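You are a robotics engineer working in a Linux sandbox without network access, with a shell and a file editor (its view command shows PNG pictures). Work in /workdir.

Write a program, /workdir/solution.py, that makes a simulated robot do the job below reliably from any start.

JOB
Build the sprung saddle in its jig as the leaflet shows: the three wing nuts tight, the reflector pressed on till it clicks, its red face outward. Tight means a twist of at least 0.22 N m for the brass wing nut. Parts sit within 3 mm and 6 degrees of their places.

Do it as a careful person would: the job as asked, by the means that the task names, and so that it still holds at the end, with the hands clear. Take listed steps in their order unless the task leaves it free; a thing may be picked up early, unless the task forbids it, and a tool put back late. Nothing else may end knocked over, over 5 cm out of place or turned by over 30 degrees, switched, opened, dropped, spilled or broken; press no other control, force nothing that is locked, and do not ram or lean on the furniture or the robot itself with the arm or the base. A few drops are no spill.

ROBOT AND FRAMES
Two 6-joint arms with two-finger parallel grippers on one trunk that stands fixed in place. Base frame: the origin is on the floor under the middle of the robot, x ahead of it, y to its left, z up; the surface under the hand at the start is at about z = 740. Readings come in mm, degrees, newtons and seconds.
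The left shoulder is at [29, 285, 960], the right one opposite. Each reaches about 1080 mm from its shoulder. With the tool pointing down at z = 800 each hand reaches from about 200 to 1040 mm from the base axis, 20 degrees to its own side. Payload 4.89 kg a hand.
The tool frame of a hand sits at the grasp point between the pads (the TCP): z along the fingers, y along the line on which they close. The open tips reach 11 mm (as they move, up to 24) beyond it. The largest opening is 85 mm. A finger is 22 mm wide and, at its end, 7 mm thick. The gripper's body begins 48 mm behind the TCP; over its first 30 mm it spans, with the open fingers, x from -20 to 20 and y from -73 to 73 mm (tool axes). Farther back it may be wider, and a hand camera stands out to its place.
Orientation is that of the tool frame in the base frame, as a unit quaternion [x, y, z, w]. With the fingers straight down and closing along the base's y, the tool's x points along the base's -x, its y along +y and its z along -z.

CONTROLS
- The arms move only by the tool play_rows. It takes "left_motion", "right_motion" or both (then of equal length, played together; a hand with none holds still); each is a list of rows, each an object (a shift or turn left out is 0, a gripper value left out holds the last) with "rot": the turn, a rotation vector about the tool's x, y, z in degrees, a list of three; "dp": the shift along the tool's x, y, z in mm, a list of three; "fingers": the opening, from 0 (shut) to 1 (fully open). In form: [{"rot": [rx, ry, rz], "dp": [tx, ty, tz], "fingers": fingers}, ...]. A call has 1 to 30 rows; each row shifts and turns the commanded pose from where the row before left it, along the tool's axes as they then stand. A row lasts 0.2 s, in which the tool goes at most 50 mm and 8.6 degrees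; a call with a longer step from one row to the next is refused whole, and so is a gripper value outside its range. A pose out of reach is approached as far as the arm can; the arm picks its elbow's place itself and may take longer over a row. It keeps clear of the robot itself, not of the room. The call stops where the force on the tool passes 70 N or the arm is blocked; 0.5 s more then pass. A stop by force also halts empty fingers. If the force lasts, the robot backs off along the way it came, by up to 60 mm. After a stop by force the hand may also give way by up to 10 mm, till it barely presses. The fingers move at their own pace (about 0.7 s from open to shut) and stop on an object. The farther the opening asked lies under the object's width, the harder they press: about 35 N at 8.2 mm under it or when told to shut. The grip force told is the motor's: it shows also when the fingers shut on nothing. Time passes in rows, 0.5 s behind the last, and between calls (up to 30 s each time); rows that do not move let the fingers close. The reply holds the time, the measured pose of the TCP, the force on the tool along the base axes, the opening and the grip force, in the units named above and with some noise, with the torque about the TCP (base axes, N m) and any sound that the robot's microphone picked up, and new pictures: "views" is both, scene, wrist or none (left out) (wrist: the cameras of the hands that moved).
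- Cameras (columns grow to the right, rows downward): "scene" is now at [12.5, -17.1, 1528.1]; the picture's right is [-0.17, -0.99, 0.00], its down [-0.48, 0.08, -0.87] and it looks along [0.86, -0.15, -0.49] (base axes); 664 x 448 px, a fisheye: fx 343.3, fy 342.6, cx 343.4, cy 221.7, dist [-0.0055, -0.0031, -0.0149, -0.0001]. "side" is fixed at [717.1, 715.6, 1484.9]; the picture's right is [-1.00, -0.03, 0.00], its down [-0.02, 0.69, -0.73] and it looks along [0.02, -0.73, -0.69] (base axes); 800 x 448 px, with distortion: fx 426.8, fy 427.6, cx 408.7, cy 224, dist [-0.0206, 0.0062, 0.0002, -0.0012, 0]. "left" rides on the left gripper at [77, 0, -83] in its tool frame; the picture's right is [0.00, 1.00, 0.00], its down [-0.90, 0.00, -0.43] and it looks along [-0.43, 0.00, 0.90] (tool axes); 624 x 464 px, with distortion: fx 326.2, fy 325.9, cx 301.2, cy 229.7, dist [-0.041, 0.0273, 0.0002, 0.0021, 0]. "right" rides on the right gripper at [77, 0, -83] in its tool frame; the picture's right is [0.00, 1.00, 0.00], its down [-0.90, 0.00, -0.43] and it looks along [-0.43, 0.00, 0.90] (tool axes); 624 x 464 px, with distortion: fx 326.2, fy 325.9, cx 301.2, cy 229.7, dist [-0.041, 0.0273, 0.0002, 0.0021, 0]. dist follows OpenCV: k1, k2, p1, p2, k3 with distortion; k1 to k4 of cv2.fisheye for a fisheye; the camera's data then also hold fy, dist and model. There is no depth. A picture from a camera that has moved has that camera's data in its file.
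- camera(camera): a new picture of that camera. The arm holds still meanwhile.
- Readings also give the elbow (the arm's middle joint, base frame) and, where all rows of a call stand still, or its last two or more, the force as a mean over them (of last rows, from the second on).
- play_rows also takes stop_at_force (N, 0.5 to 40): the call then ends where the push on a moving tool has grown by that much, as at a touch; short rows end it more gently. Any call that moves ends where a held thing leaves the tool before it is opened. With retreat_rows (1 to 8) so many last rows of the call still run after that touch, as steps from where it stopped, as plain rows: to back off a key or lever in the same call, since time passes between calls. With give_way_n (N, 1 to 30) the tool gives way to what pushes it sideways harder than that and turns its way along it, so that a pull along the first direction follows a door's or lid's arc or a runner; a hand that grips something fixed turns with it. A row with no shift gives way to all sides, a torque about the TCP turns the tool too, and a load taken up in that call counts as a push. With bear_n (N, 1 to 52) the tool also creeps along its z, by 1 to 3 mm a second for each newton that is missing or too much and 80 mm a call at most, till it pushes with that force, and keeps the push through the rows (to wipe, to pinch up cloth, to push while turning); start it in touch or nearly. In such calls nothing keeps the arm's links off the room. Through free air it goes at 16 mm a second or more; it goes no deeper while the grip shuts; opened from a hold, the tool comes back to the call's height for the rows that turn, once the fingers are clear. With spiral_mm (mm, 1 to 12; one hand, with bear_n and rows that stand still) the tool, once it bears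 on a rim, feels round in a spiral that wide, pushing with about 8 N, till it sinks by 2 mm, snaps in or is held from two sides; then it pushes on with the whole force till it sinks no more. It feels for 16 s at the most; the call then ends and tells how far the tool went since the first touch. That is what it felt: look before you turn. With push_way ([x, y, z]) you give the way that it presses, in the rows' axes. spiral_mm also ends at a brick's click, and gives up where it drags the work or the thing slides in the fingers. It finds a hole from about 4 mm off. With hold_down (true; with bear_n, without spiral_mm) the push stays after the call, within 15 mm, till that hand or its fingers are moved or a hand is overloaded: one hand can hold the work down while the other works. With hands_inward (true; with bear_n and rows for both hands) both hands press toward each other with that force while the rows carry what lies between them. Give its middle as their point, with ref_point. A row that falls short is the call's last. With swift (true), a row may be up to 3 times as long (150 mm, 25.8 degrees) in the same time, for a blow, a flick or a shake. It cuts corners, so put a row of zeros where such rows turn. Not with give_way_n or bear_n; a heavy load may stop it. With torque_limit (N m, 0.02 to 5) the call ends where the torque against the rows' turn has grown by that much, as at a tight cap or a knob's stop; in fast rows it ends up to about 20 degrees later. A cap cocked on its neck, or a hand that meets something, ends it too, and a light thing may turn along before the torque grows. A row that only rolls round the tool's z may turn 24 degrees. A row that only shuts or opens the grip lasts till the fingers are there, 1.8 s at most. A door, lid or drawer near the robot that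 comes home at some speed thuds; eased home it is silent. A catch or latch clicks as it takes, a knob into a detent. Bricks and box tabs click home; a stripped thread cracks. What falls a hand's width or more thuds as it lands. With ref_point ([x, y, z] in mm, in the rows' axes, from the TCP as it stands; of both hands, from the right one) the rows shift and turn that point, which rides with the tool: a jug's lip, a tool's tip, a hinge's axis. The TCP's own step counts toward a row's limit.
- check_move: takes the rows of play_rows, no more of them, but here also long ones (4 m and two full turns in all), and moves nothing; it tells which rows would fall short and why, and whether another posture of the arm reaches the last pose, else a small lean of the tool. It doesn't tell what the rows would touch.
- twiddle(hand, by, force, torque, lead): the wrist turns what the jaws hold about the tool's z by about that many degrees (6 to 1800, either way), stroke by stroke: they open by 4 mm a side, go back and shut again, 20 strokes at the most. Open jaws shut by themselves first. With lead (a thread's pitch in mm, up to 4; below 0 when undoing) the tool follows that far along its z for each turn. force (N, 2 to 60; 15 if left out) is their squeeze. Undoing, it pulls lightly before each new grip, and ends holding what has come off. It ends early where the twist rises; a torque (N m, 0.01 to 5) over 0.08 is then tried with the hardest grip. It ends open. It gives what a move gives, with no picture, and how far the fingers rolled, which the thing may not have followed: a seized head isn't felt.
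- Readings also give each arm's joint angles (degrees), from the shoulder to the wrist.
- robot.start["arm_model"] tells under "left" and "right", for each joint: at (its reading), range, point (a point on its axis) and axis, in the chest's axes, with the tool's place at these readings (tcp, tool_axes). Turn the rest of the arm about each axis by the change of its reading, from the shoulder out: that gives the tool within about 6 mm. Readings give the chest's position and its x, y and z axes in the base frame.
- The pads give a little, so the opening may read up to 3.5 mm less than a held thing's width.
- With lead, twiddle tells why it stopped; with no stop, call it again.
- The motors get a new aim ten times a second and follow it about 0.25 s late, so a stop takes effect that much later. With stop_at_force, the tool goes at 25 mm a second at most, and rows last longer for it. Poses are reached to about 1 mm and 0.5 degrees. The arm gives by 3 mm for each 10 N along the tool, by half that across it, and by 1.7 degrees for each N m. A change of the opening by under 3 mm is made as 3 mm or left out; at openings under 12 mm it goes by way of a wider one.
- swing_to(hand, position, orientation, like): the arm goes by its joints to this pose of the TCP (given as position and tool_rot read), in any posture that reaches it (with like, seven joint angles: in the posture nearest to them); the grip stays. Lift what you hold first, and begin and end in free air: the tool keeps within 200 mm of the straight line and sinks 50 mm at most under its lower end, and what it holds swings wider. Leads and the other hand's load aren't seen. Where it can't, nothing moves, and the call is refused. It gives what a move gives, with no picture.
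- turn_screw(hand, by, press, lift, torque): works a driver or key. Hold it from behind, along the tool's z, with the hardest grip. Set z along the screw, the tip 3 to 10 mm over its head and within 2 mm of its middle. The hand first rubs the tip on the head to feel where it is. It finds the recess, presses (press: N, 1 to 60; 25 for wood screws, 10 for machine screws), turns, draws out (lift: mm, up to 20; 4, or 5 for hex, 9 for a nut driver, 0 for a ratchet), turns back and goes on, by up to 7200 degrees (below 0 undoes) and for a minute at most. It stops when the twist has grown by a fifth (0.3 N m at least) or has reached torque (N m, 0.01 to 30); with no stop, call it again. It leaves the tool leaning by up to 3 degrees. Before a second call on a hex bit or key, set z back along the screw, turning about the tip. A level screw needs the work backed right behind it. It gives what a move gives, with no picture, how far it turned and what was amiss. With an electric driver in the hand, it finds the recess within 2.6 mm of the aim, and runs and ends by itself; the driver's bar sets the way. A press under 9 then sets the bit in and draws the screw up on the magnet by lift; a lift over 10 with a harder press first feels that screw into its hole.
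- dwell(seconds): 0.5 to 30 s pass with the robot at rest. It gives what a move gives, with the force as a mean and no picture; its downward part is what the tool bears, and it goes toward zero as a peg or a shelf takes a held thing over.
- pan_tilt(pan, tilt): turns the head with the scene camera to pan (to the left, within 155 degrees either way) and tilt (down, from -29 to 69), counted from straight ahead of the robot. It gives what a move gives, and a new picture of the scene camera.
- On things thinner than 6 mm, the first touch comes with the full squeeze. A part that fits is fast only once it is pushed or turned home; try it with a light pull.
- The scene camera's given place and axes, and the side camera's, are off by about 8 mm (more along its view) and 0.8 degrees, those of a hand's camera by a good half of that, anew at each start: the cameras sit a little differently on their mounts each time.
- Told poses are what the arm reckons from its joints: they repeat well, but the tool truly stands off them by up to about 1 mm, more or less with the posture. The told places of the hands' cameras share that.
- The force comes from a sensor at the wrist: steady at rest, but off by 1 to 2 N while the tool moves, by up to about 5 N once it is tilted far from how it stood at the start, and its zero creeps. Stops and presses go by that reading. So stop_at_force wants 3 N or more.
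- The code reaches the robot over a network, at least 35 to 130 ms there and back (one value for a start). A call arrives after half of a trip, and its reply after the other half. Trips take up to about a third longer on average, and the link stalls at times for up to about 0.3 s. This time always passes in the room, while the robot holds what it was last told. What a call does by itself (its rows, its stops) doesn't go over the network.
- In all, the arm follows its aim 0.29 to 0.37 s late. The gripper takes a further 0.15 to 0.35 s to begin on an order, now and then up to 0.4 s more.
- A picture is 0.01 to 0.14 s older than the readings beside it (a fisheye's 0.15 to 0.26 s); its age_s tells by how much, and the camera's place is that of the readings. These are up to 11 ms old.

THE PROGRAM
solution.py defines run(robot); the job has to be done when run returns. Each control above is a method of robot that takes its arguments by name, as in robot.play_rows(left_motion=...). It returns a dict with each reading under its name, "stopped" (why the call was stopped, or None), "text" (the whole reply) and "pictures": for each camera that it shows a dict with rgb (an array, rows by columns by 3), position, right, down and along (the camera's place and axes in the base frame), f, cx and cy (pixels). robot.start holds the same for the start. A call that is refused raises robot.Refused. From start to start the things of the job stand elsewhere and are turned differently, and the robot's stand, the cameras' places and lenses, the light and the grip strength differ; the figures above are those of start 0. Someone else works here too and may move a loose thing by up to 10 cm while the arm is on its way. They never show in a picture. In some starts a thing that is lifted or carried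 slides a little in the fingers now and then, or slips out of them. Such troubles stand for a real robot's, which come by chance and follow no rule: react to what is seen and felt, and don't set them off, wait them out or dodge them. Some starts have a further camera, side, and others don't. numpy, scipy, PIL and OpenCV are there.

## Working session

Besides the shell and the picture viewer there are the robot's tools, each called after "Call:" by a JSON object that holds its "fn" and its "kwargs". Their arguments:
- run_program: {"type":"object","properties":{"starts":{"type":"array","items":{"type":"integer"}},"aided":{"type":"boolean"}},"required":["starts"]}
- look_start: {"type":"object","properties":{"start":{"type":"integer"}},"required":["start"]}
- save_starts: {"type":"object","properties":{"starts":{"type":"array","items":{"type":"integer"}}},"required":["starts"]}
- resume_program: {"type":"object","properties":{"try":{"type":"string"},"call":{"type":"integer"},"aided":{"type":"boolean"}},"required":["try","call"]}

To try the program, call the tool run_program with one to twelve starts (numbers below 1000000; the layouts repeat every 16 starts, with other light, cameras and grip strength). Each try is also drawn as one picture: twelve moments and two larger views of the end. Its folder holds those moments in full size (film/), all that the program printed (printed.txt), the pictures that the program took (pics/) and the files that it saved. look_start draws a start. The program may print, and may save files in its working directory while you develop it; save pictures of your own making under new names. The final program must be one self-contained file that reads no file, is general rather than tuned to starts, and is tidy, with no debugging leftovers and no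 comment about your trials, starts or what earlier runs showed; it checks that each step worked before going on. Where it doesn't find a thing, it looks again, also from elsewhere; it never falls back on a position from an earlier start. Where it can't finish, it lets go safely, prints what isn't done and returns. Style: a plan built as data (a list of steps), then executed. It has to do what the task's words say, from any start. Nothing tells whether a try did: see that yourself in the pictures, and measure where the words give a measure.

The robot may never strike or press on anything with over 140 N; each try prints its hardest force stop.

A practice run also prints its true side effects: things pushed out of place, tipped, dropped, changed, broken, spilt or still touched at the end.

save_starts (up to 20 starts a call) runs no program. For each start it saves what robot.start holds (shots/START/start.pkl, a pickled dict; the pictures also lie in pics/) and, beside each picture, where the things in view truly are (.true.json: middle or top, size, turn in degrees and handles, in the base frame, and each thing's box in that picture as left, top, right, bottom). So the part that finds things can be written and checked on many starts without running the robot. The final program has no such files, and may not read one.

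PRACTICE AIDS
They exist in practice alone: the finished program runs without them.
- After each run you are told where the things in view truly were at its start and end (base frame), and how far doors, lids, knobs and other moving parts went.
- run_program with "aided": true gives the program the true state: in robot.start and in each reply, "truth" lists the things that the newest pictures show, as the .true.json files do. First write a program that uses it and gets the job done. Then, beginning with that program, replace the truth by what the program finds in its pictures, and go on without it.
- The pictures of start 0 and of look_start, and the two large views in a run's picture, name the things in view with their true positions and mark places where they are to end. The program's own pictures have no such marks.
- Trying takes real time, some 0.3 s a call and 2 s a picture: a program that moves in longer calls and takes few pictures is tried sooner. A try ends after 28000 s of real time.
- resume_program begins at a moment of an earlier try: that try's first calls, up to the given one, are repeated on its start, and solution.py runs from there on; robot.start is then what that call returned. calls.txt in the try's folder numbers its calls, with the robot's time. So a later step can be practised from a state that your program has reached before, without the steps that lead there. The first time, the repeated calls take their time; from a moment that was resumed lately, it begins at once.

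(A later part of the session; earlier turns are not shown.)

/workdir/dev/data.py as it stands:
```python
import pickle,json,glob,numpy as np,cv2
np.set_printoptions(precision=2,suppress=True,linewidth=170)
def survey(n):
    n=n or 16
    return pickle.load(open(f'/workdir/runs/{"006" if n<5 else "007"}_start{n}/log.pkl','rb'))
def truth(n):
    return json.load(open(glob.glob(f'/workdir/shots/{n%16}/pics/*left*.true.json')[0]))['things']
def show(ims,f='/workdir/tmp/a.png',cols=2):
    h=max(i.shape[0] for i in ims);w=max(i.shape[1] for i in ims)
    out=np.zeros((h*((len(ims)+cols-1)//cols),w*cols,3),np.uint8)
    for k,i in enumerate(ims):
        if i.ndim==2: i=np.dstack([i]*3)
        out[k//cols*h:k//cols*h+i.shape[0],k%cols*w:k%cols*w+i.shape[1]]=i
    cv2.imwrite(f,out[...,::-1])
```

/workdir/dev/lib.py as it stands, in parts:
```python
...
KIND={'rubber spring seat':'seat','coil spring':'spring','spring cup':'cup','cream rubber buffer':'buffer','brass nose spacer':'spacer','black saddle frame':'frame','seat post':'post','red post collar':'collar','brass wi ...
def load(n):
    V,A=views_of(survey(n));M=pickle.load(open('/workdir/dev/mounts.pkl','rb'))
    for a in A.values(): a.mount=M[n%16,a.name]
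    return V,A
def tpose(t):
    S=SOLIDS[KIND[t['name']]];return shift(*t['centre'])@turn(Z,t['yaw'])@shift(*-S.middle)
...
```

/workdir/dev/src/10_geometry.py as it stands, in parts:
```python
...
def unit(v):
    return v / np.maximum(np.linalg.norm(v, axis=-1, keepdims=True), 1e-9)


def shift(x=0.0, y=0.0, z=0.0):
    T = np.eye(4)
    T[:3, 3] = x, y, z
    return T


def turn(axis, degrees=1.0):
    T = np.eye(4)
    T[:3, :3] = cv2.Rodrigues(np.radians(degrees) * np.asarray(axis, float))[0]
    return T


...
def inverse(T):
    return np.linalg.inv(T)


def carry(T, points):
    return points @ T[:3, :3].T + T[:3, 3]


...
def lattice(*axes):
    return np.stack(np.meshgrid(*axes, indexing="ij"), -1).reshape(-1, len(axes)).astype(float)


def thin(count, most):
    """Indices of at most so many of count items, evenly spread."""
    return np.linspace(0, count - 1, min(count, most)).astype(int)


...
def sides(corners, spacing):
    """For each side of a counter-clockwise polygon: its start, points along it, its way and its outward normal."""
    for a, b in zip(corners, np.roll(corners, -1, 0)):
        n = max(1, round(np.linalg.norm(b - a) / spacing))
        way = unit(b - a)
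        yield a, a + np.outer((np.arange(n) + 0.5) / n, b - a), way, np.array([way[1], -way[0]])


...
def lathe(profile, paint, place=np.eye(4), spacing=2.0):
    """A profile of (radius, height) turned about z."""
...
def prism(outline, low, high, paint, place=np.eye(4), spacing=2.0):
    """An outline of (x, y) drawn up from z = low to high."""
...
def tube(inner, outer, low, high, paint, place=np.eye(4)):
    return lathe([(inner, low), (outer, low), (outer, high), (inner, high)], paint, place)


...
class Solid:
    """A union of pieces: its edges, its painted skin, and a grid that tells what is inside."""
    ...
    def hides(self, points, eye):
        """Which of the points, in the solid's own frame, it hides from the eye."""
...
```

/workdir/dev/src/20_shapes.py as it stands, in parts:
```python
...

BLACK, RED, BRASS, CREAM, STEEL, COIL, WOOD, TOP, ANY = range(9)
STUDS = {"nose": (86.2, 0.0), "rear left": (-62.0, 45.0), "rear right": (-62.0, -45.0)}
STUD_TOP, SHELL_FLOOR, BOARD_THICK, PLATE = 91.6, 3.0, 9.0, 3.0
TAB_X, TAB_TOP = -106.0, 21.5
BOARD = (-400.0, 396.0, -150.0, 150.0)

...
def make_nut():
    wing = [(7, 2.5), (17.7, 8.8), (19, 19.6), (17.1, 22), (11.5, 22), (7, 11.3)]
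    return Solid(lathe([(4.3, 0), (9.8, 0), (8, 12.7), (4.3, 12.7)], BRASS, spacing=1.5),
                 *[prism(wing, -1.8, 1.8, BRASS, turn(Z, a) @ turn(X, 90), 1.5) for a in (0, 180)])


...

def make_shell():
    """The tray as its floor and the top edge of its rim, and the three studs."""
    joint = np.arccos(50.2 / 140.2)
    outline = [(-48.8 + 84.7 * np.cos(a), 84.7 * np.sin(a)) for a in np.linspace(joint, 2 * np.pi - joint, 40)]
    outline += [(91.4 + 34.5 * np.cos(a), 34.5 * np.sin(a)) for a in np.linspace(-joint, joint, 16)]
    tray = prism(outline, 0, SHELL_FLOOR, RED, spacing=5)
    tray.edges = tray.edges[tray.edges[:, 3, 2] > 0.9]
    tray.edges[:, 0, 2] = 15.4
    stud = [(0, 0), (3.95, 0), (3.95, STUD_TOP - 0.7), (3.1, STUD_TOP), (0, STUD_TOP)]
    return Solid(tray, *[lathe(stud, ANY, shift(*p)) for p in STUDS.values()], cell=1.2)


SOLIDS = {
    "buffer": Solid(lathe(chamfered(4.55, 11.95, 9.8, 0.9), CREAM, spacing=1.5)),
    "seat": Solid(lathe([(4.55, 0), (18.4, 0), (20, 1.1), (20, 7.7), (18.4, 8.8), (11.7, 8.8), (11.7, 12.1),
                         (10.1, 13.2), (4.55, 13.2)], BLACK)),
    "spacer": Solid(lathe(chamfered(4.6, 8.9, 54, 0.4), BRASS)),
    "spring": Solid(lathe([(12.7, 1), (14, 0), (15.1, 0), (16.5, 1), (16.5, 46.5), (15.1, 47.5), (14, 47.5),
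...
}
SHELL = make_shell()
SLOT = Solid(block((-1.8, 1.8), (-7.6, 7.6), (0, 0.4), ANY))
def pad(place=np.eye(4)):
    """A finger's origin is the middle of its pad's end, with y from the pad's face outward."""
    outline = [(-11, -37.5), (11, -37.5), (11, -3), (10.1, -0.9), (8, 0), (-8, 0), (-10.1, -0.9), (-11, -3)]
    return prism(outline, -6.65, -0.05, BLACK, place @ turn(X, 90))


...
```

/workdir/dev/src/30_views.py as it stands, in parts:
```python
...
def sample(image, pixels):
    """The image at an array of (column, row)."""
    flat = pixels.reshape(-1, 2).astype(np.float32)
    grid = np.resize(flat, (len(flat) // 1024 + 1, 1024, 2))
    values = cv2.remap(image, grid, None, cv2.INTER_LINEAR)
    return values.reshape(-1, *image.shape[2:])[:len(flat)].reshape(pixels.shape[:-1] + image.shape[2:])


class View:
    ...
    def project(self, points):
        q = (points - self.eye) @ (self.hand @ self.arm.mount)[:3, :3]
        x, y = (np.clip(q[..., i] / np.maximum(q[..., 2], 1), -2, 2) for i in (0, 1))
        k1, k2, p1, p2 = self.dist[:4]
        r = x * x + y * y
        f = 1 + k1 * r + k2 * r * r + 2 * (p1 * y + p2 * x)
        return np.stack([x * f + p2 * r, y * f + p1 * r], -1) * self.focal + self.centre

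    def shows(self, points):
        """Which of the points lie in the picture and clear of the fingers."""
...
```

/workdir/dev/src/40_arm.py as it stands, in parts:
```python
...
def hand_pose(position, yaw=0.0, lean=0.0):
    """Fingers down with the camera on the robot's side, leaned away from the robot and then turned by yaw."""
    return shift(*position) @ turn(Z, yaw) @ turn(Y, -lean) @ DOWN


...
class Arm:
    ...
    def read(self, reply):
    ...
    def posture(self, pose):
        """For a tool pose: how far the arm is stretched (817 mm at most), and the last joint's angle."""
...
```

View /workdir/tmp/a.png

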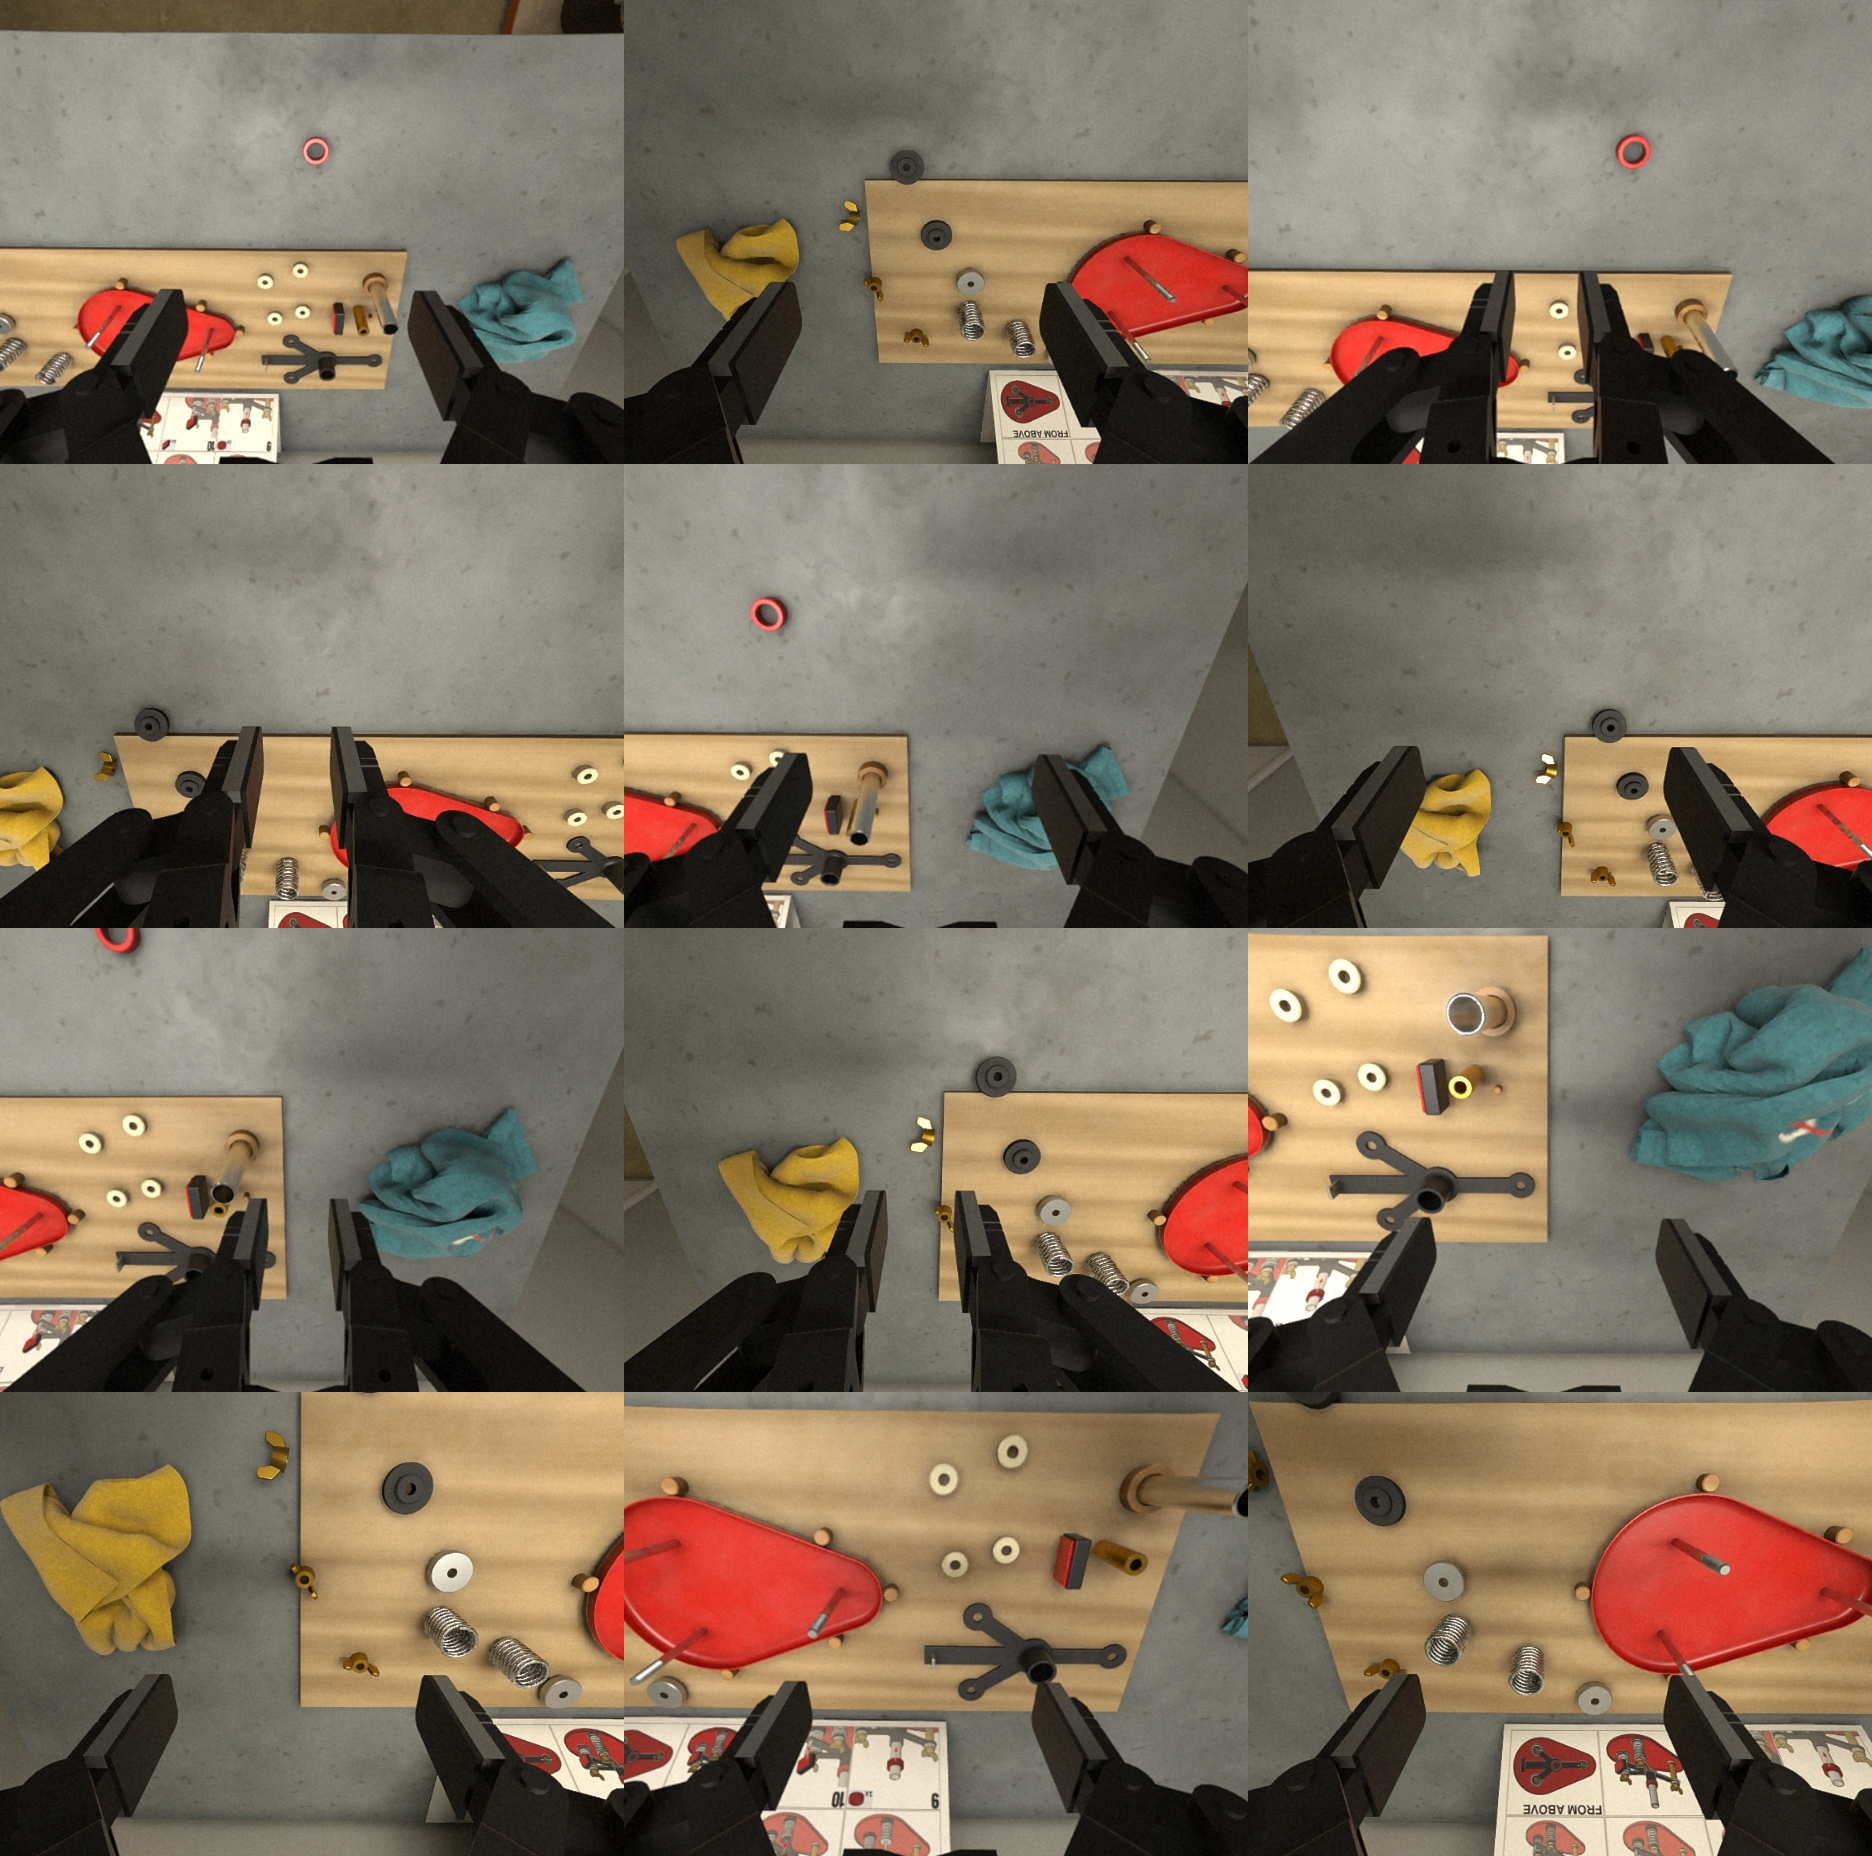

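```bash
cd /workdir && sed -i 's/BOARD = (-400.0/BOARD = (-403.5/' dev/src/20_shapes.py && cat > /tmp/t.py <<'E'
exec(open('/workdir/dev/lib.py').read())
SH=pickle.load(open('dev/shells.pkl','rb'))
out={}
for n in range(16):
    V,A=load(n);T=truth(n)
    for vi,v in enumerate(V):
        if vi<2: continue
        sh=SH[n,v.arm.name]
        g=lattice(np.arange(-390,390,10),np.arange(-140,140,10),[0]);g=g[np.abs(g[:,0])>150];P=carry(sh,g);P=P[v.shows(P)]
        g=lattice(np.arange(-450,450,10),np.arange(170,400,10),[-9]);g=np.r_[g,lattice([-470,-450,-430,415,430,450],np.arange(-140,160,10),[-9])];Q=carry(sh,g);Q=Q[v.shows(Q)]
        if len(P)<50: continue
        wood=np.median(sample(v.rgb,v.project(P)),0);top=np.median(sample(v.rgb,v.project(Q)),0) if len(Q)>50 else np.full(3,np.nan)
        if vi in(6,7,12,13) and n<16: print(n,vi,wood,top,top/wood)
        for t in T:
            k=KIND[t['name']];S=SOLIDS[k];F=tpose(t)
            if min(abs(F[2,3]-740),abs(F[2,3]-749))>0.8 or k=='frame': continue
            eye=carry(inverse(F),v.eye);w=np.sum(unit(eye-S.skin[:,0])*S.skin[:,1],1);i=np.flatnonzero(w>0.3);i=i[~S.hides(S.skin[i,0],eye)];i=i[v.shows(carry(F,S.skin[i,0]))]
            if len(i)<30: continue
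            i=np.random.choice(i,40,p=w[i]/w[i].sum());out.setdefault(k,[]).append(sample(v.rgb,v.project(carry(F,S.skin[i,0])))/wood)
        out.setdefault('wood',[]).append(sample(v.rgb,v.project(P[thin(len(P),100)]))/wood)
        if len(Q)>50: out.setdefault('top',[]).append(sample(v.rgb,v.project(Q[thin(len(Q),100)]))/wood)
        R=carry(sh,lattice(np.arange(-100,30,10),np.arange(-40,40,10),[3]));R=R[v.shows(R)]
        if len(R): out.setdefault('shell',[]).append(sample(v.rgb,v.project(R))/wood)
pickle.dump(out,open('tmp/col.pkl','wb'))
E
time python3 /tmp/t.py
```

```text
0 6 [154. 127.  88.] [118. 116. 108.] [0.77 0.91 1.23]
0 7 [175. 144. 100.] [131. 129. 118.] [0.75 0.9  1.18]
0 12 [124. 101.  70.] [100.  98.  91.] [0.81 0.97 1.3 ]
0 13 [149. 120.  83.] [118.5 116.5 106. ] [0.8  0.97 1.28]
1 6 [178. 148. 111.] [144. 142. 141.] [0.81 0.96 1.27]
1 7 [188. 155. 115.] [141.  137.5 133. ] [0.75 0.89 1.16]
1 12 [165. 138. 101.] [122. 121. 119.] [0.74 0.88 1.18]
1 13 [177. 145. 105.] [137. 133. 129.] [0.77 0.92 1.23]
2 6 [201. 166. 125.] [160.5 157.  155. ] [0.8  0.95 1.24]
2 7 [169. 143. 108.] [128. 128. 126.] [0.76 0.9  1.17]
2 12 [180. 149. 110.] [144. 140. 137.] [0.8  0.94 1.25]
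2 13 [137. 115.  84.] [111. 111. 109.] [0.81 0.97 1.3 ]
3 6 [183. 148. 103.] [151. 146. 135.] [0.83 0.99 1.31]
3 7 [178. 132.  87.] [139. 123. 107.] [0.78 0.93 1.23]
3 12 [174. 142.  97.] [147. 143. 130.] [0.84 1.01 1.34]
3 13 [158. 117.  75.] [130. 114.  99.] [0.82 0.97 1.32]
4 6 [158. 132.  96.] [132. 130. 128.] [0.84 0.98 1.33]
4 7 [169. 142. 100.] [130. 129. 120.] [0.77 0.91 1.2 ]
4 12 [143. 118.  86.] [119. 116. 113.] [0.83 0.98 1.31]
4 13 [137. 113.  79.] [110. 109. 102.] [0.8  0.96 1.29]
5 6 [189. 156. 110.] [157. 155. 146.] [0.83 0.99 1.33]
5 7 [194.  161.  110.5] [148. 145. 131.] [0.76 0.9  1.19]
5 12 [187. 154. 107.] [145. 143. 133.] [0.78 0.93 1.24]
5 13 [173. 142.  96.] [134. 131. 118.] [0.77 0.92 1.23]
6 6 [193.5 166.  119. ] [159. 163. 156.] [0.82 0.98 1.31]
6 7 [188. 166. 122.] [147. 154. 148.] [0.78 0.93 1.21]
6 12 [174.  149.5 106. ] [147. 150. 142.] [0.84 1.   1.34]
6 13 [170. 149. 108.] [138. 145. 138.] [0.81 0.97 1.28]
7 6 [119.  98.  69.] [97. 96. 92.] [0.82 0.98 1.33]
7 7 [185.  153.5 111. ] [144. 142. 136.] [0.78 0.93 1.23]
7 12 [112.  91.  63.] [90. 89. 85.] [0.8  0.98 1.35]
7 13 [155. 126.  90.] [127.  125.5 120. ] [0.82 1.   1.33]
8 6 [224. 189. 140.] [174. 174. 167.] [0.78 0.92 1.19]
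8 7 [239. 203. 149.] [181. 181. 171.] [0.76 0.89 1.15]
8 12 [203. 171. 124.] [156. 155. 149.] [0.77 0.91 1.2 ]
8 13 [213. 180. 130.] [165.  165.  156.5] [0.77 0.92 1.2 ]
9 6 [160. 134.  93.] [129. 128. 120.] [0.81 0.96 1.29]
9 7 [140. 119.  83.] [107. 107.  99.] [0.76 0.9  1.19]
9 12 [149. 123.  86.] [111. 111. 104.] [0.74 0.9  1.21]
9 13 [127. 106.  72.] [94. 95. 87.] [0.74 0.9  1.21]
10 6 [156. 135.  98.] [132. 138. 135.] [0.85 1.02 1.38]
10 7 [160. 137.  99.] [119. 122. 118.] [0.74 0.89 1.19]
10 12 [140. 120.  88.] [121. 126. 123.] [0.86 1.05 1.4 ]
10 13 [142. 120.  87.] [107.  110.5 106.5] [0.75 0.92 1.22]
11 6 [181. 147. 105.] [150. 148. 142.] [0.83 1.01 1.35]
11 7 [189. 159. 113.] [146. 145. 135.] [0.77 0.91 1.19]
11 12 [173. 142. 100.] [131. 128. 121.] [0.76 0.9  1.21]
11 13 [169. 141.  98.] [130. 130. 121.] [0.77 0.92 1.23]
12 6 [164. 133.  94.] [131. 127. 121.] [0.8  0.95 1.29]
12 7 [150. 130. 100.] [111. 115. 117.] [0.74 0.88 1.17]
12 12 [152.5 122.   87. ] [127. 124. 118.] [0.83 1.02 1.36]
12 13 [153. 133. 101.] [112. 116. 117.] [0.73 0.87 1.16]
13 6 [186. 149.  93.] [155. 148. 124.] [0.83 0.99 1.33]
13 7 [195. 160. 106.] [156.5 151.  132. ] [0.8  0.94 1.25]
13 12 [173. 138.  85.] [140. 133. 110.] [0.81 0.96 1.29]
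13 13 [159. 128.  84.] [133. 128. 112.] [0.84 1.   1.33]
14 6 [152. 129.  95.] [123. 124. 123.] [0.81 0.96 1.29]
14 7 [164. 139. 102.] [118. 119. 115.] [0.72 0.86 1.13]
14 12 [155. 131.  98.] [130. 133. 131.] [0.84 1.02 1.34]
14 13 [161. 134.  98.] [114.5 116.  112. ] [0.71 0.87 1.14]
15 6 [224. 179. 125.] [180. 171. 158.] [0.8  0.96 1.26]
15 7 [212. 167. 115.] [159. 148. 133.] [0.75 0.89 1.16]
15 12 [204.  163.5 114. ] [178. 170. 157.] [0.87 1.04 1.38]
15 13 [198. 155. 105.] [149.5 140.  124. ] [0.76 0.9  1.18]
real	0m4.919s
user	0m4.942s
sys	0m0.326s
```

```bash
cd /workdir && cat > /tmp/t.py <<'E'
import pickle,numpy as np,cv2
np.set_printoptions(precision=2,suppress=True,linewidth=170)
out=pickle.load(open('tmp/col.pkl','rb'))
WOODC=np.array([1.27,1.06,0.80])
ims=[]
for k,v in out.items():
    c=np.concatenate(v)*WOODC+0.03
    L=np.log(c);lum=np.log(c.mean(1));warm=L[:,0]-L[:,2];red=L[:,0]-L[:,1]
    print(k,len(c),'lum',np.percentile(lum,[3,15,50,85,97]),'warm',np.percentile(warm,[3,15,50,85,97]),'red',np.percentile(red,[3,15,50,85,97]))
    im=np.full((300,440,3),255,np.uint8)
    for w in np.arange(0,2.1,.5): cv2.line(im,(int(40+w*180),0),(int(40+w*180),300),(200,200,200))
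    for l in np.arange(-2,1.1,.5): cv2.line(im,(0,int(90-l*85)),(440,int(90-l*85)),(200,200,200) if l else (0,0,255))
    i=np.random.permutation(len(c))[:5000]
    for w,l,cc in zip(warm[i],lum[i],c[i]): cv2.circle(im,(int(40+w*180),int(90-l*85)),1,tuple(map(int,np.clip(cc*120,0,215))),-1)
    cv2.putText(im,k,(300,20),0,.6,(0,0,0));ims.append(im)
import sys;sys.path.insert(0,'dev');from data import show;show(ims,cols=3)
E
python3 /tmp/t.py
```

```text
cup 7640 lum [-1.05 -0.31  0.04  0.28  0.56] warm [-0.04  0.02  0.06  0.27  0.47] red [-0.01  0.01  0.03  0.11  0.19]
buffer 13320 lum [-0.82 -0.37  0.4   0.54  0.6 ] warm [0.06 0.16 0.22 0.43 0.57] red [-0.01  0.04  0.07  0.15  0.2 ]
spacer 3920 lum [-2.13 -0.86 -0.58 -0.03  0.58] warm [0.04 0.44 1.38 2.14 2.51] red [0.   0.13 0.37 0.47 0.59]
post 3280 lum [-2.18 -0.71 -0.26 -0.1   0.07] warm [-0.01  0.1   0.5   0.68  0.92] red [-0.01  0.04  0.19  0.28  0.36]
collar 2160 lum [-1.3  -0.98 -0.26  0.    0.21] warm [0.32 0.59 0.95 1.32 1.53] red [0.31 0.55 0.88 1.17 1.34]
wood 19200 lum [-0.93 -0.23  0.07  0.18  0.27] warm [0.03 0.38 0.44 0.49 0.65] red [0.03 0.15 0.17 0.19 0.26]
top 16543 lum [-0.41 -0.21 -0.01  0.12  0.19] warm [-0.05 -0.03 -0.01  0.02  0.06] red [-0.03 -0.01 -0.    0.01  0.03]
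shell 11053 lum [-0.33 -0.21 -0.13 -0.02  0.08] warm [0.87 1.19 1.35 1.47 1.56] red [0.81 1.11 1.24 1.33 1.41]
seat 5360 lum [-1.68 -1.01 -0.74 -0.62 -0.41] warm [-0.02  0.    0.04  0.11  0.41] red [-0.01  0.01  0.03  0.07  0.17]
nut 6000 lum [-1.47 -0.96 -0.63 -0.04  0.47] warm [0.22 0.61 1.28 2.09 2.56] red [0.03 0.17 0.31 0.45 0.52]
spring 7080 lum [-1.24 -0.66 -0.26  0.11  0.35] warm [-0.02  0.04  0.15  0.32  0.46] red [0.   0.03 0.08 0.15 0.21]
```

View /workdir/tmp/a.png

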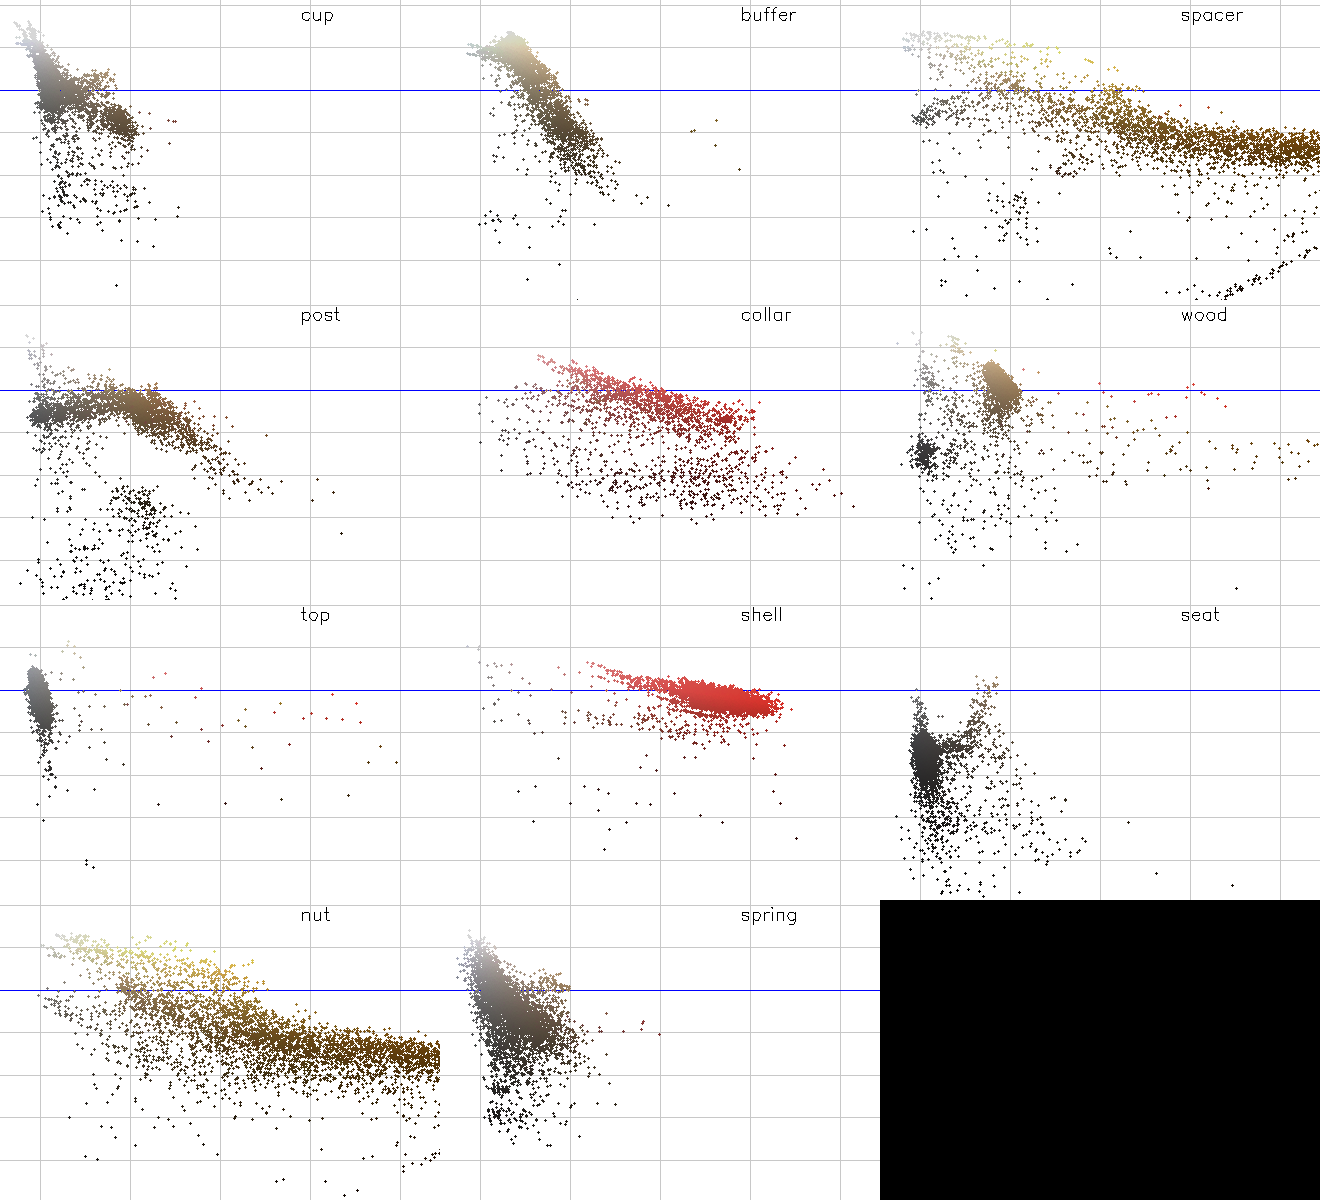

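```bash
cd /workdir && cat > /tmp/t.py <<'E'
exec(open('/workdir/dev/lib.py').read())
SH=pickle.load(open('dev/shells.pkl','rb'))
class R: pass
for n in range(16):
    r=R();r.start=pickle.load(open(f'shots/{n}/start.pkl','rb'));A=[Arm(r,k) for k in('left','right')]
    sh=SH[n,'left'];s=''
    for k,p in STUDS.items():
        s+=f' | {k} '+' '.join('%d'%a.posture(hand_pose(carry(sh,np.r_[p,89+2+22])))[0] for a in A)
    print(n,r.start['chest position'],sh[:3,3].round(),s)
print(r.start['arm_model']['right'])
E
python3 /tmp/t.py; cat dev/ex3.py dev/ex4.py
```

```text
0 [0.2, -0.0, 960.0] [831.   5. 748.]  | nose 740 827 | rear left 771 714 | rear right 847 795
1 [-0.1, -0.0, 960.0] [829. -46. 749.]  | nose 761 799 | rear left 799 692 | rear right 873 775
2 [0.1, -0.1, 960.1] [830. -45. 748.]  | nose 761 800 | rear left 799 693 | rear right 873 776
3 [-0.1, -0.1, 960.0] [829.   4. 748.]  | nose 740 825 | rear left 771 713 | rear right 847 793
4 [0.0, -0.0, 959.8] [829.   3. 748.]  | nose 741 825 | rear left 771 713 | rear right 847 794
5 [-0.1, 0.1, 960.0] [879.   4. 748.]  | nose 786 868 | rear left 813 758 | rear right 890 840
6 [0.0, 0.0, 960.0] [830.   4. 749.]  | nose 741 826 | rear left 771 713 | rear right 847 794
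7 [-0.1, -0.0, 959.9] [829.   4. 748.]  | nose 740 825 | rear left 771 713 | rear right 847 793
8 [-0.0, -0.2, 960.0] [829.   3. 747.]  | nose 740 825 | rear left 771 713 | rear right 847 793
9 [-0.0, -0.1, 960.1] [829.   4. 747.]  | nose 740 826 | rear left 770 713 | rear right 846 794
10 [0.0, 0.1, 960.0] [830. 104. 749.]  | nose 707 885 | rear left 721 763 | rear right 801 840
11 [0.1, -0.1, 960.2] [880. -95. 746.]  | nose 827 820 | rear left 867 721 | rear right 941 806
12 [0.0, 0.1, 960.1] [830. 105. 749.]  | nose 707 885 | rear left 721 763 | rear right 801 840
13 [0.1, 0.2, 959.9] [829. -46. 747.]  | nose 761 799 | rear left 799 692 | rear right 873 775
14 [0.0, 0.1, 960.0] [830. 104. 749.]  | nose 707 884 | rear left 721 762 | rear right 801 839
15 [-0.0, 0.0, 960.1] [830. 104. 748.]  | nose 707 884 | rear left 721 762 | rear right 801 839
{'at': [5.27, 12.39, 0.0, 82.85, 95.15, 89.9, 5.26], 'range': [[-170.0, 170.0], [-95.0, 112.0], [0.0, 0.0], [2.0, 164.0], [-66.0, 273.0], [-170.0, 170.0], [-175.0, 175.0]], 'point': [[60.0, -420.0, 0.0], [47.3, -282.6, 0.0], [47.3, -282.6, 0.0], [150.2, -404.7, 415.1], [538.9, -368.8, 379.3], [527.2, -242.3, 379.3], [626.6, -233.0, 279.1]], 'axis': [[0.0, 0.0, 1.0], [-0.0919, 0.9958, 0.0], [0.0, 0.0, 0.0], [-0.0919, 0.9958, 0.0], [0.0919, -0.9958, 0.0], [-0.9958, -0.0919, 0.0015], [-0.0017, 0.0016, -1.0]], 'slides': [False, False, False, False, False, False, False], 'tcp': [626.4, -232.8, 137.1], 'tool_axes': [[-1.0, -0.0002, 0.0017], [-0.0002, 1.0, 0.0016], [-0.0017, 0.0016, -1.0]]}

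def main(robot):
    L,R=setup(robot);placed=[('frame',shift(0,0,67)),('buffer',shift(*STUDS['nose'],70))]
    park(L)
    held=pick(R,'nut',at('nut',718,-389,760,33),33,2,19)
    g=hand_pose((620,-20,900),0);R.go(g);v=lg('hold',R.go(look=True),kind='nut',held=held);held=inhand('nut',held,[v])
    g[2,3]-=(g@held)[2,3]-740;R.go(shift(0,0,8)@g);R.go(shift(0,0,-2)@g,pace=3,stop_at_force=3);say(R,'set',g);R.go(opening=40);T=R.pose@held;park(R)
    held=pick(L,'nut',T,0,2,19)
    held=put(L,'nut',held,'nose',80,8,placed,yaw=0)
    a=L;print('nut foot over shell',(inverse(a.shell)@a.pose@held)[:3,3],held[:3,3])
    c=held[:3,3]*[1,1,0]
    def roll(deg,n,**k):
        T=about(c,turn(Z,deg/n))@shift(0,0,k.pop('lead',0)*deg/n/360)
        return a.play([{'dp':T[:3,3].tolist(),'rot':[0,0,deg/n]}]*n,**k)
    r=roll(120,6,bear_n=4);say(a,'turn');print(r['text'][-300:]);lg('t',a.go(look=True))
    a.go(opening=48);say(a,'open');lg('t',a.go(look=True));roll(-180,8);c=c*0
    for i in range(22):
        a.go(opening=0);say(a,'shut');r=roll(180,9,lead=1.25,torque_limit=0.3);say(a,'turn %d'%i)
        if r['stopped']:
            print(r['stopped']);a.go();say(a,'rest');lg('t',a.go(look=True));break
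        a.go(opening=48);roll(-180,8)
        if i%4==0: lg('t',a.go(look=True))
    a.go(opening=48);lg('t',a.go(shift(0,0,50)@a.pose,look=True))

def main(robot):
    L,R=setup(robot);a=L
    def roll(deg,n,**k): return a.play([{'rot':[0,0,deg/n]}]*n+[{'dp':[0,0,0]}]*k.pop('still',0),**k)
    a.go(opening=50);roll(-270,12);a.play([{'dp':[0,0,-4]}]);lg('t',a.go(look=True));a.go(opening=0);say(a,'shut')
    for i in range(28):
        r=roll(10,2,still=2);print(i*10+10,r['left_ft_torque'],a.force,a.width,r['left_joint angles'][6],r['stopped'],[l for l in r['text'].split('\n') if 'sound' in l or 'heard' in l])
        if i in(12,27): lg('t',a.go(look=True))
    a.go(opening=50);lg('t',a.go(shift(0,0,50)@a.pose,look=True));print(r.keys())
```

```bash
cd /workdir && python3 - <<'E'
import re
p='dev/src/20_shapes.py';s=open(p).read()
s=s.replace('''BLACK, RED, BRASS, CREAM, STEEL, COIL, WOOD, TOP, ANY = range(9)''','''BLACK, RED, BRASS, CREAM, STEEL, COIL, ANY = range(7)''')
s=s.replace('''BOARD = (-403.5, 396.0, -150.0, 150.0)
''','''BOARD = np.array([(-403.5, -150), (396, -150), (396, 150), (-403.5, 150)])
HOLDER = (351.5, 95.0)
''')
s=s.replace(", BRASS, spacing=1.5),",", BRASS),").replace("turn(X, 90), 1.5)","turn(X, 90))").replace("CREAM, spacing=1.5","CREAM")
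a=s.index('def make_shell');b=s.index('SOLIDS = {')
s=s[:a]+'''def tray_outline():
    joint = np.arccos(50.2 / 140.2)
    return np.array([(-48.8 + 84.7 * np.cos(a), 84.7 * np.sin(a)) for a in np.linspace(joint, 2 * np.pi - joint, 40)]
                    + [(91.4 + 34.5 * np.cos(a), 34.5 * np.sin(a)) for a in np.linspace(-joint, joint, 16)])


def make_shell():
    """The tray as its floor and the top edge of its rim, and the three studs."""
    tray = prism(TRAY, 0, SHELL_FLOOR, RED, spacing=4)
    tray.edges = tray.edges[tray.edges[:, 3, 2] > 0.9]
    tray.edges[:, 0, 2] = 15.4
    stud = [(0, 0), (3.95, 0), (3.95, STUD_TOP - 0.7), (3.1, STUD_TOP), (0, STUD_TOP)]
    return Solid(tray, *[lathe(stud, ANY, shift(*p)) for p in STUDS.values()], cell=1.2)


def make_jig():
    """The board with its pegs and the post's holder."""
    pegs = [(-45, 94), (-45, -94), (76.4, 53), (76.4, -53), (135.4, 0), (-143, 0)]
    return Solid(prism(BOARD, -BOARD_THICK, 0, ANY, spacing=8), tube(12.5, 18.7, 0, 13.6, ANY, shift(*HOLDER)),
                 tube(0, 3.5, 0, 14, ANY, shift(351.5, 30)), *[tube(0, 6.3, 0, 20, ANY, shift(*p)) for p in pegs], cell=2.0)


'''+s[b:]
s=s.replace("SHELL = make_shell()","TRAY = tray_outline()\nSHELL, JIG = make_shell(), make_jig()")
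open(p,'w').write(s)
E
cat > /tmp/t.py <<'E'
exec(open('/workdir/dev/lib.py').read())
SH=pickle.load(open('dev/shells.pkl','rb'))
def above(x,a,b): return np.clip((x-a)/np.float32(b-a),0,1)
def blur(im,s): return cv2.GaussianBlur(im,(0,0),s)
def stencil(v,pose,outline,z):
    pts=np.concatenate([p for _,p,_,_ in sides(outline,10)]);uv=v.project(carry(pose,np.c_[pts,np.full(len(pts),z)]))
    return cv2.fillPoly(np.zeros(v.rgb.shape[:2],np.uint8),[np.rint(uv).astype(np.int32)],1)
ALB=np.log(np.array([(1,1,1),(1.27,1.06,0.80),(1.72,0.49,0.44)],np.float32))
def paints(v,jig):
    zone=stencil(v,jig,BOARD,0);zone[stencil(v,jig,TRAY,14)>0]=2
    lg=np.log(blur(v.rgb.astype(np.float32),0.7)+4)
    P=carry(jig,lattice(np.arange(-480,480,8),np.arange(-150,450,8),[0]));P=P[v.shows(P)];u,w=v.project(P).astype(int).T
    ratio=lg-ALB[zone];keep=zone[w,u]<2
    lg-=np.median(ratio[w,u][keep],0).astype(np.float32)
    red,yellow,lum=lg[...,0]-lg[...,1],lg[...,1]-lg[...,2],np.log(np.exp(lg).mean(2))
    off=[np.hypot(red,yellow),np.hypot(red-0.18,yellow-0.28)]
    isred=above(red-yellow,0.2,0.45)
    like=[above(off[0],0.13,0.06),above(off[1],0.15,0.07),isred]
    ground=np.choose(zone,like);dl=lum-np.float32([0,0.04,-0.13])[zone]
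    light=np.zeros_like(lum)
    for _ in range(3):
        w=cv2.resize(ground*np.exp(-((dl-light)/0.3)**2),None,fx=1/8,fy=1/8,interpolation=cv2.INTER_AREA);d=cv2.resize(ground*np.exp(-((dl-light)/0.3)**2)*dl,None,fx=1/8,fy=1/8,interpolation=cv2.INTER_AREA)
        light=cv2.resize(blur(d,5)/(blur(w,5)+0.01),lum.shape[::-1])
    lum=lum-light
    like[0]=like[0]*above(np.abs(lum),0.35,0.18);like[1]=like[1]*above(lum,-0.8,-0.45)
    back=np.max([l*cv2.dilate((zone==k).astype(np.uint8),np.ones((13,13))) for k,l in enumerate(like)],0)
    g=np.exp(lum);tex=blur(np.minimum(np.hypot(cv2.Scharr(g,cv2.CV_32F,1,0),cv2.Scharr(g,cv2.CV_32F,0,1))/32,0.1),3)
    neutral=above(off[0],0.25,0.12);brass=above(yellow-red,0.18,0.32)
    M=[np.maximum(neutral*above(lum,-0.15,-0.45),above(lum,-1.1,-1.5)),isred,brass,above(lum,0.12,0.3)*above(red,0.16,0.1),neutral*above(lum,-0.5,-0.25),above(tex,0.025,0.055)*(1-brass)*(1-isred)]
    return M,back,light
ims=[]
for n,vi in((14,9),(8,8),(7,8),(10,9)):
    V,A=load(n);v=V[vi];t=time.time();M,b,l=paints(v,SH[n,v.arm.name]);print(time.time()-t)
    ims+=[v.rgb,(255*np.dstack([M[1]+M[2],M[2]+M[3],M[0]]).clip(0,1)).astype(np.uint8),(255*np.dstack([M[5],1-b,M[4]*0.6])).astype(np.uint8)]
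show(ims,cols=3)
E
python3 /tmp/t.py
```

```text
0.04693102836608887
0.025620698928833008
0.02481985092163086
0.02611994743347168
```

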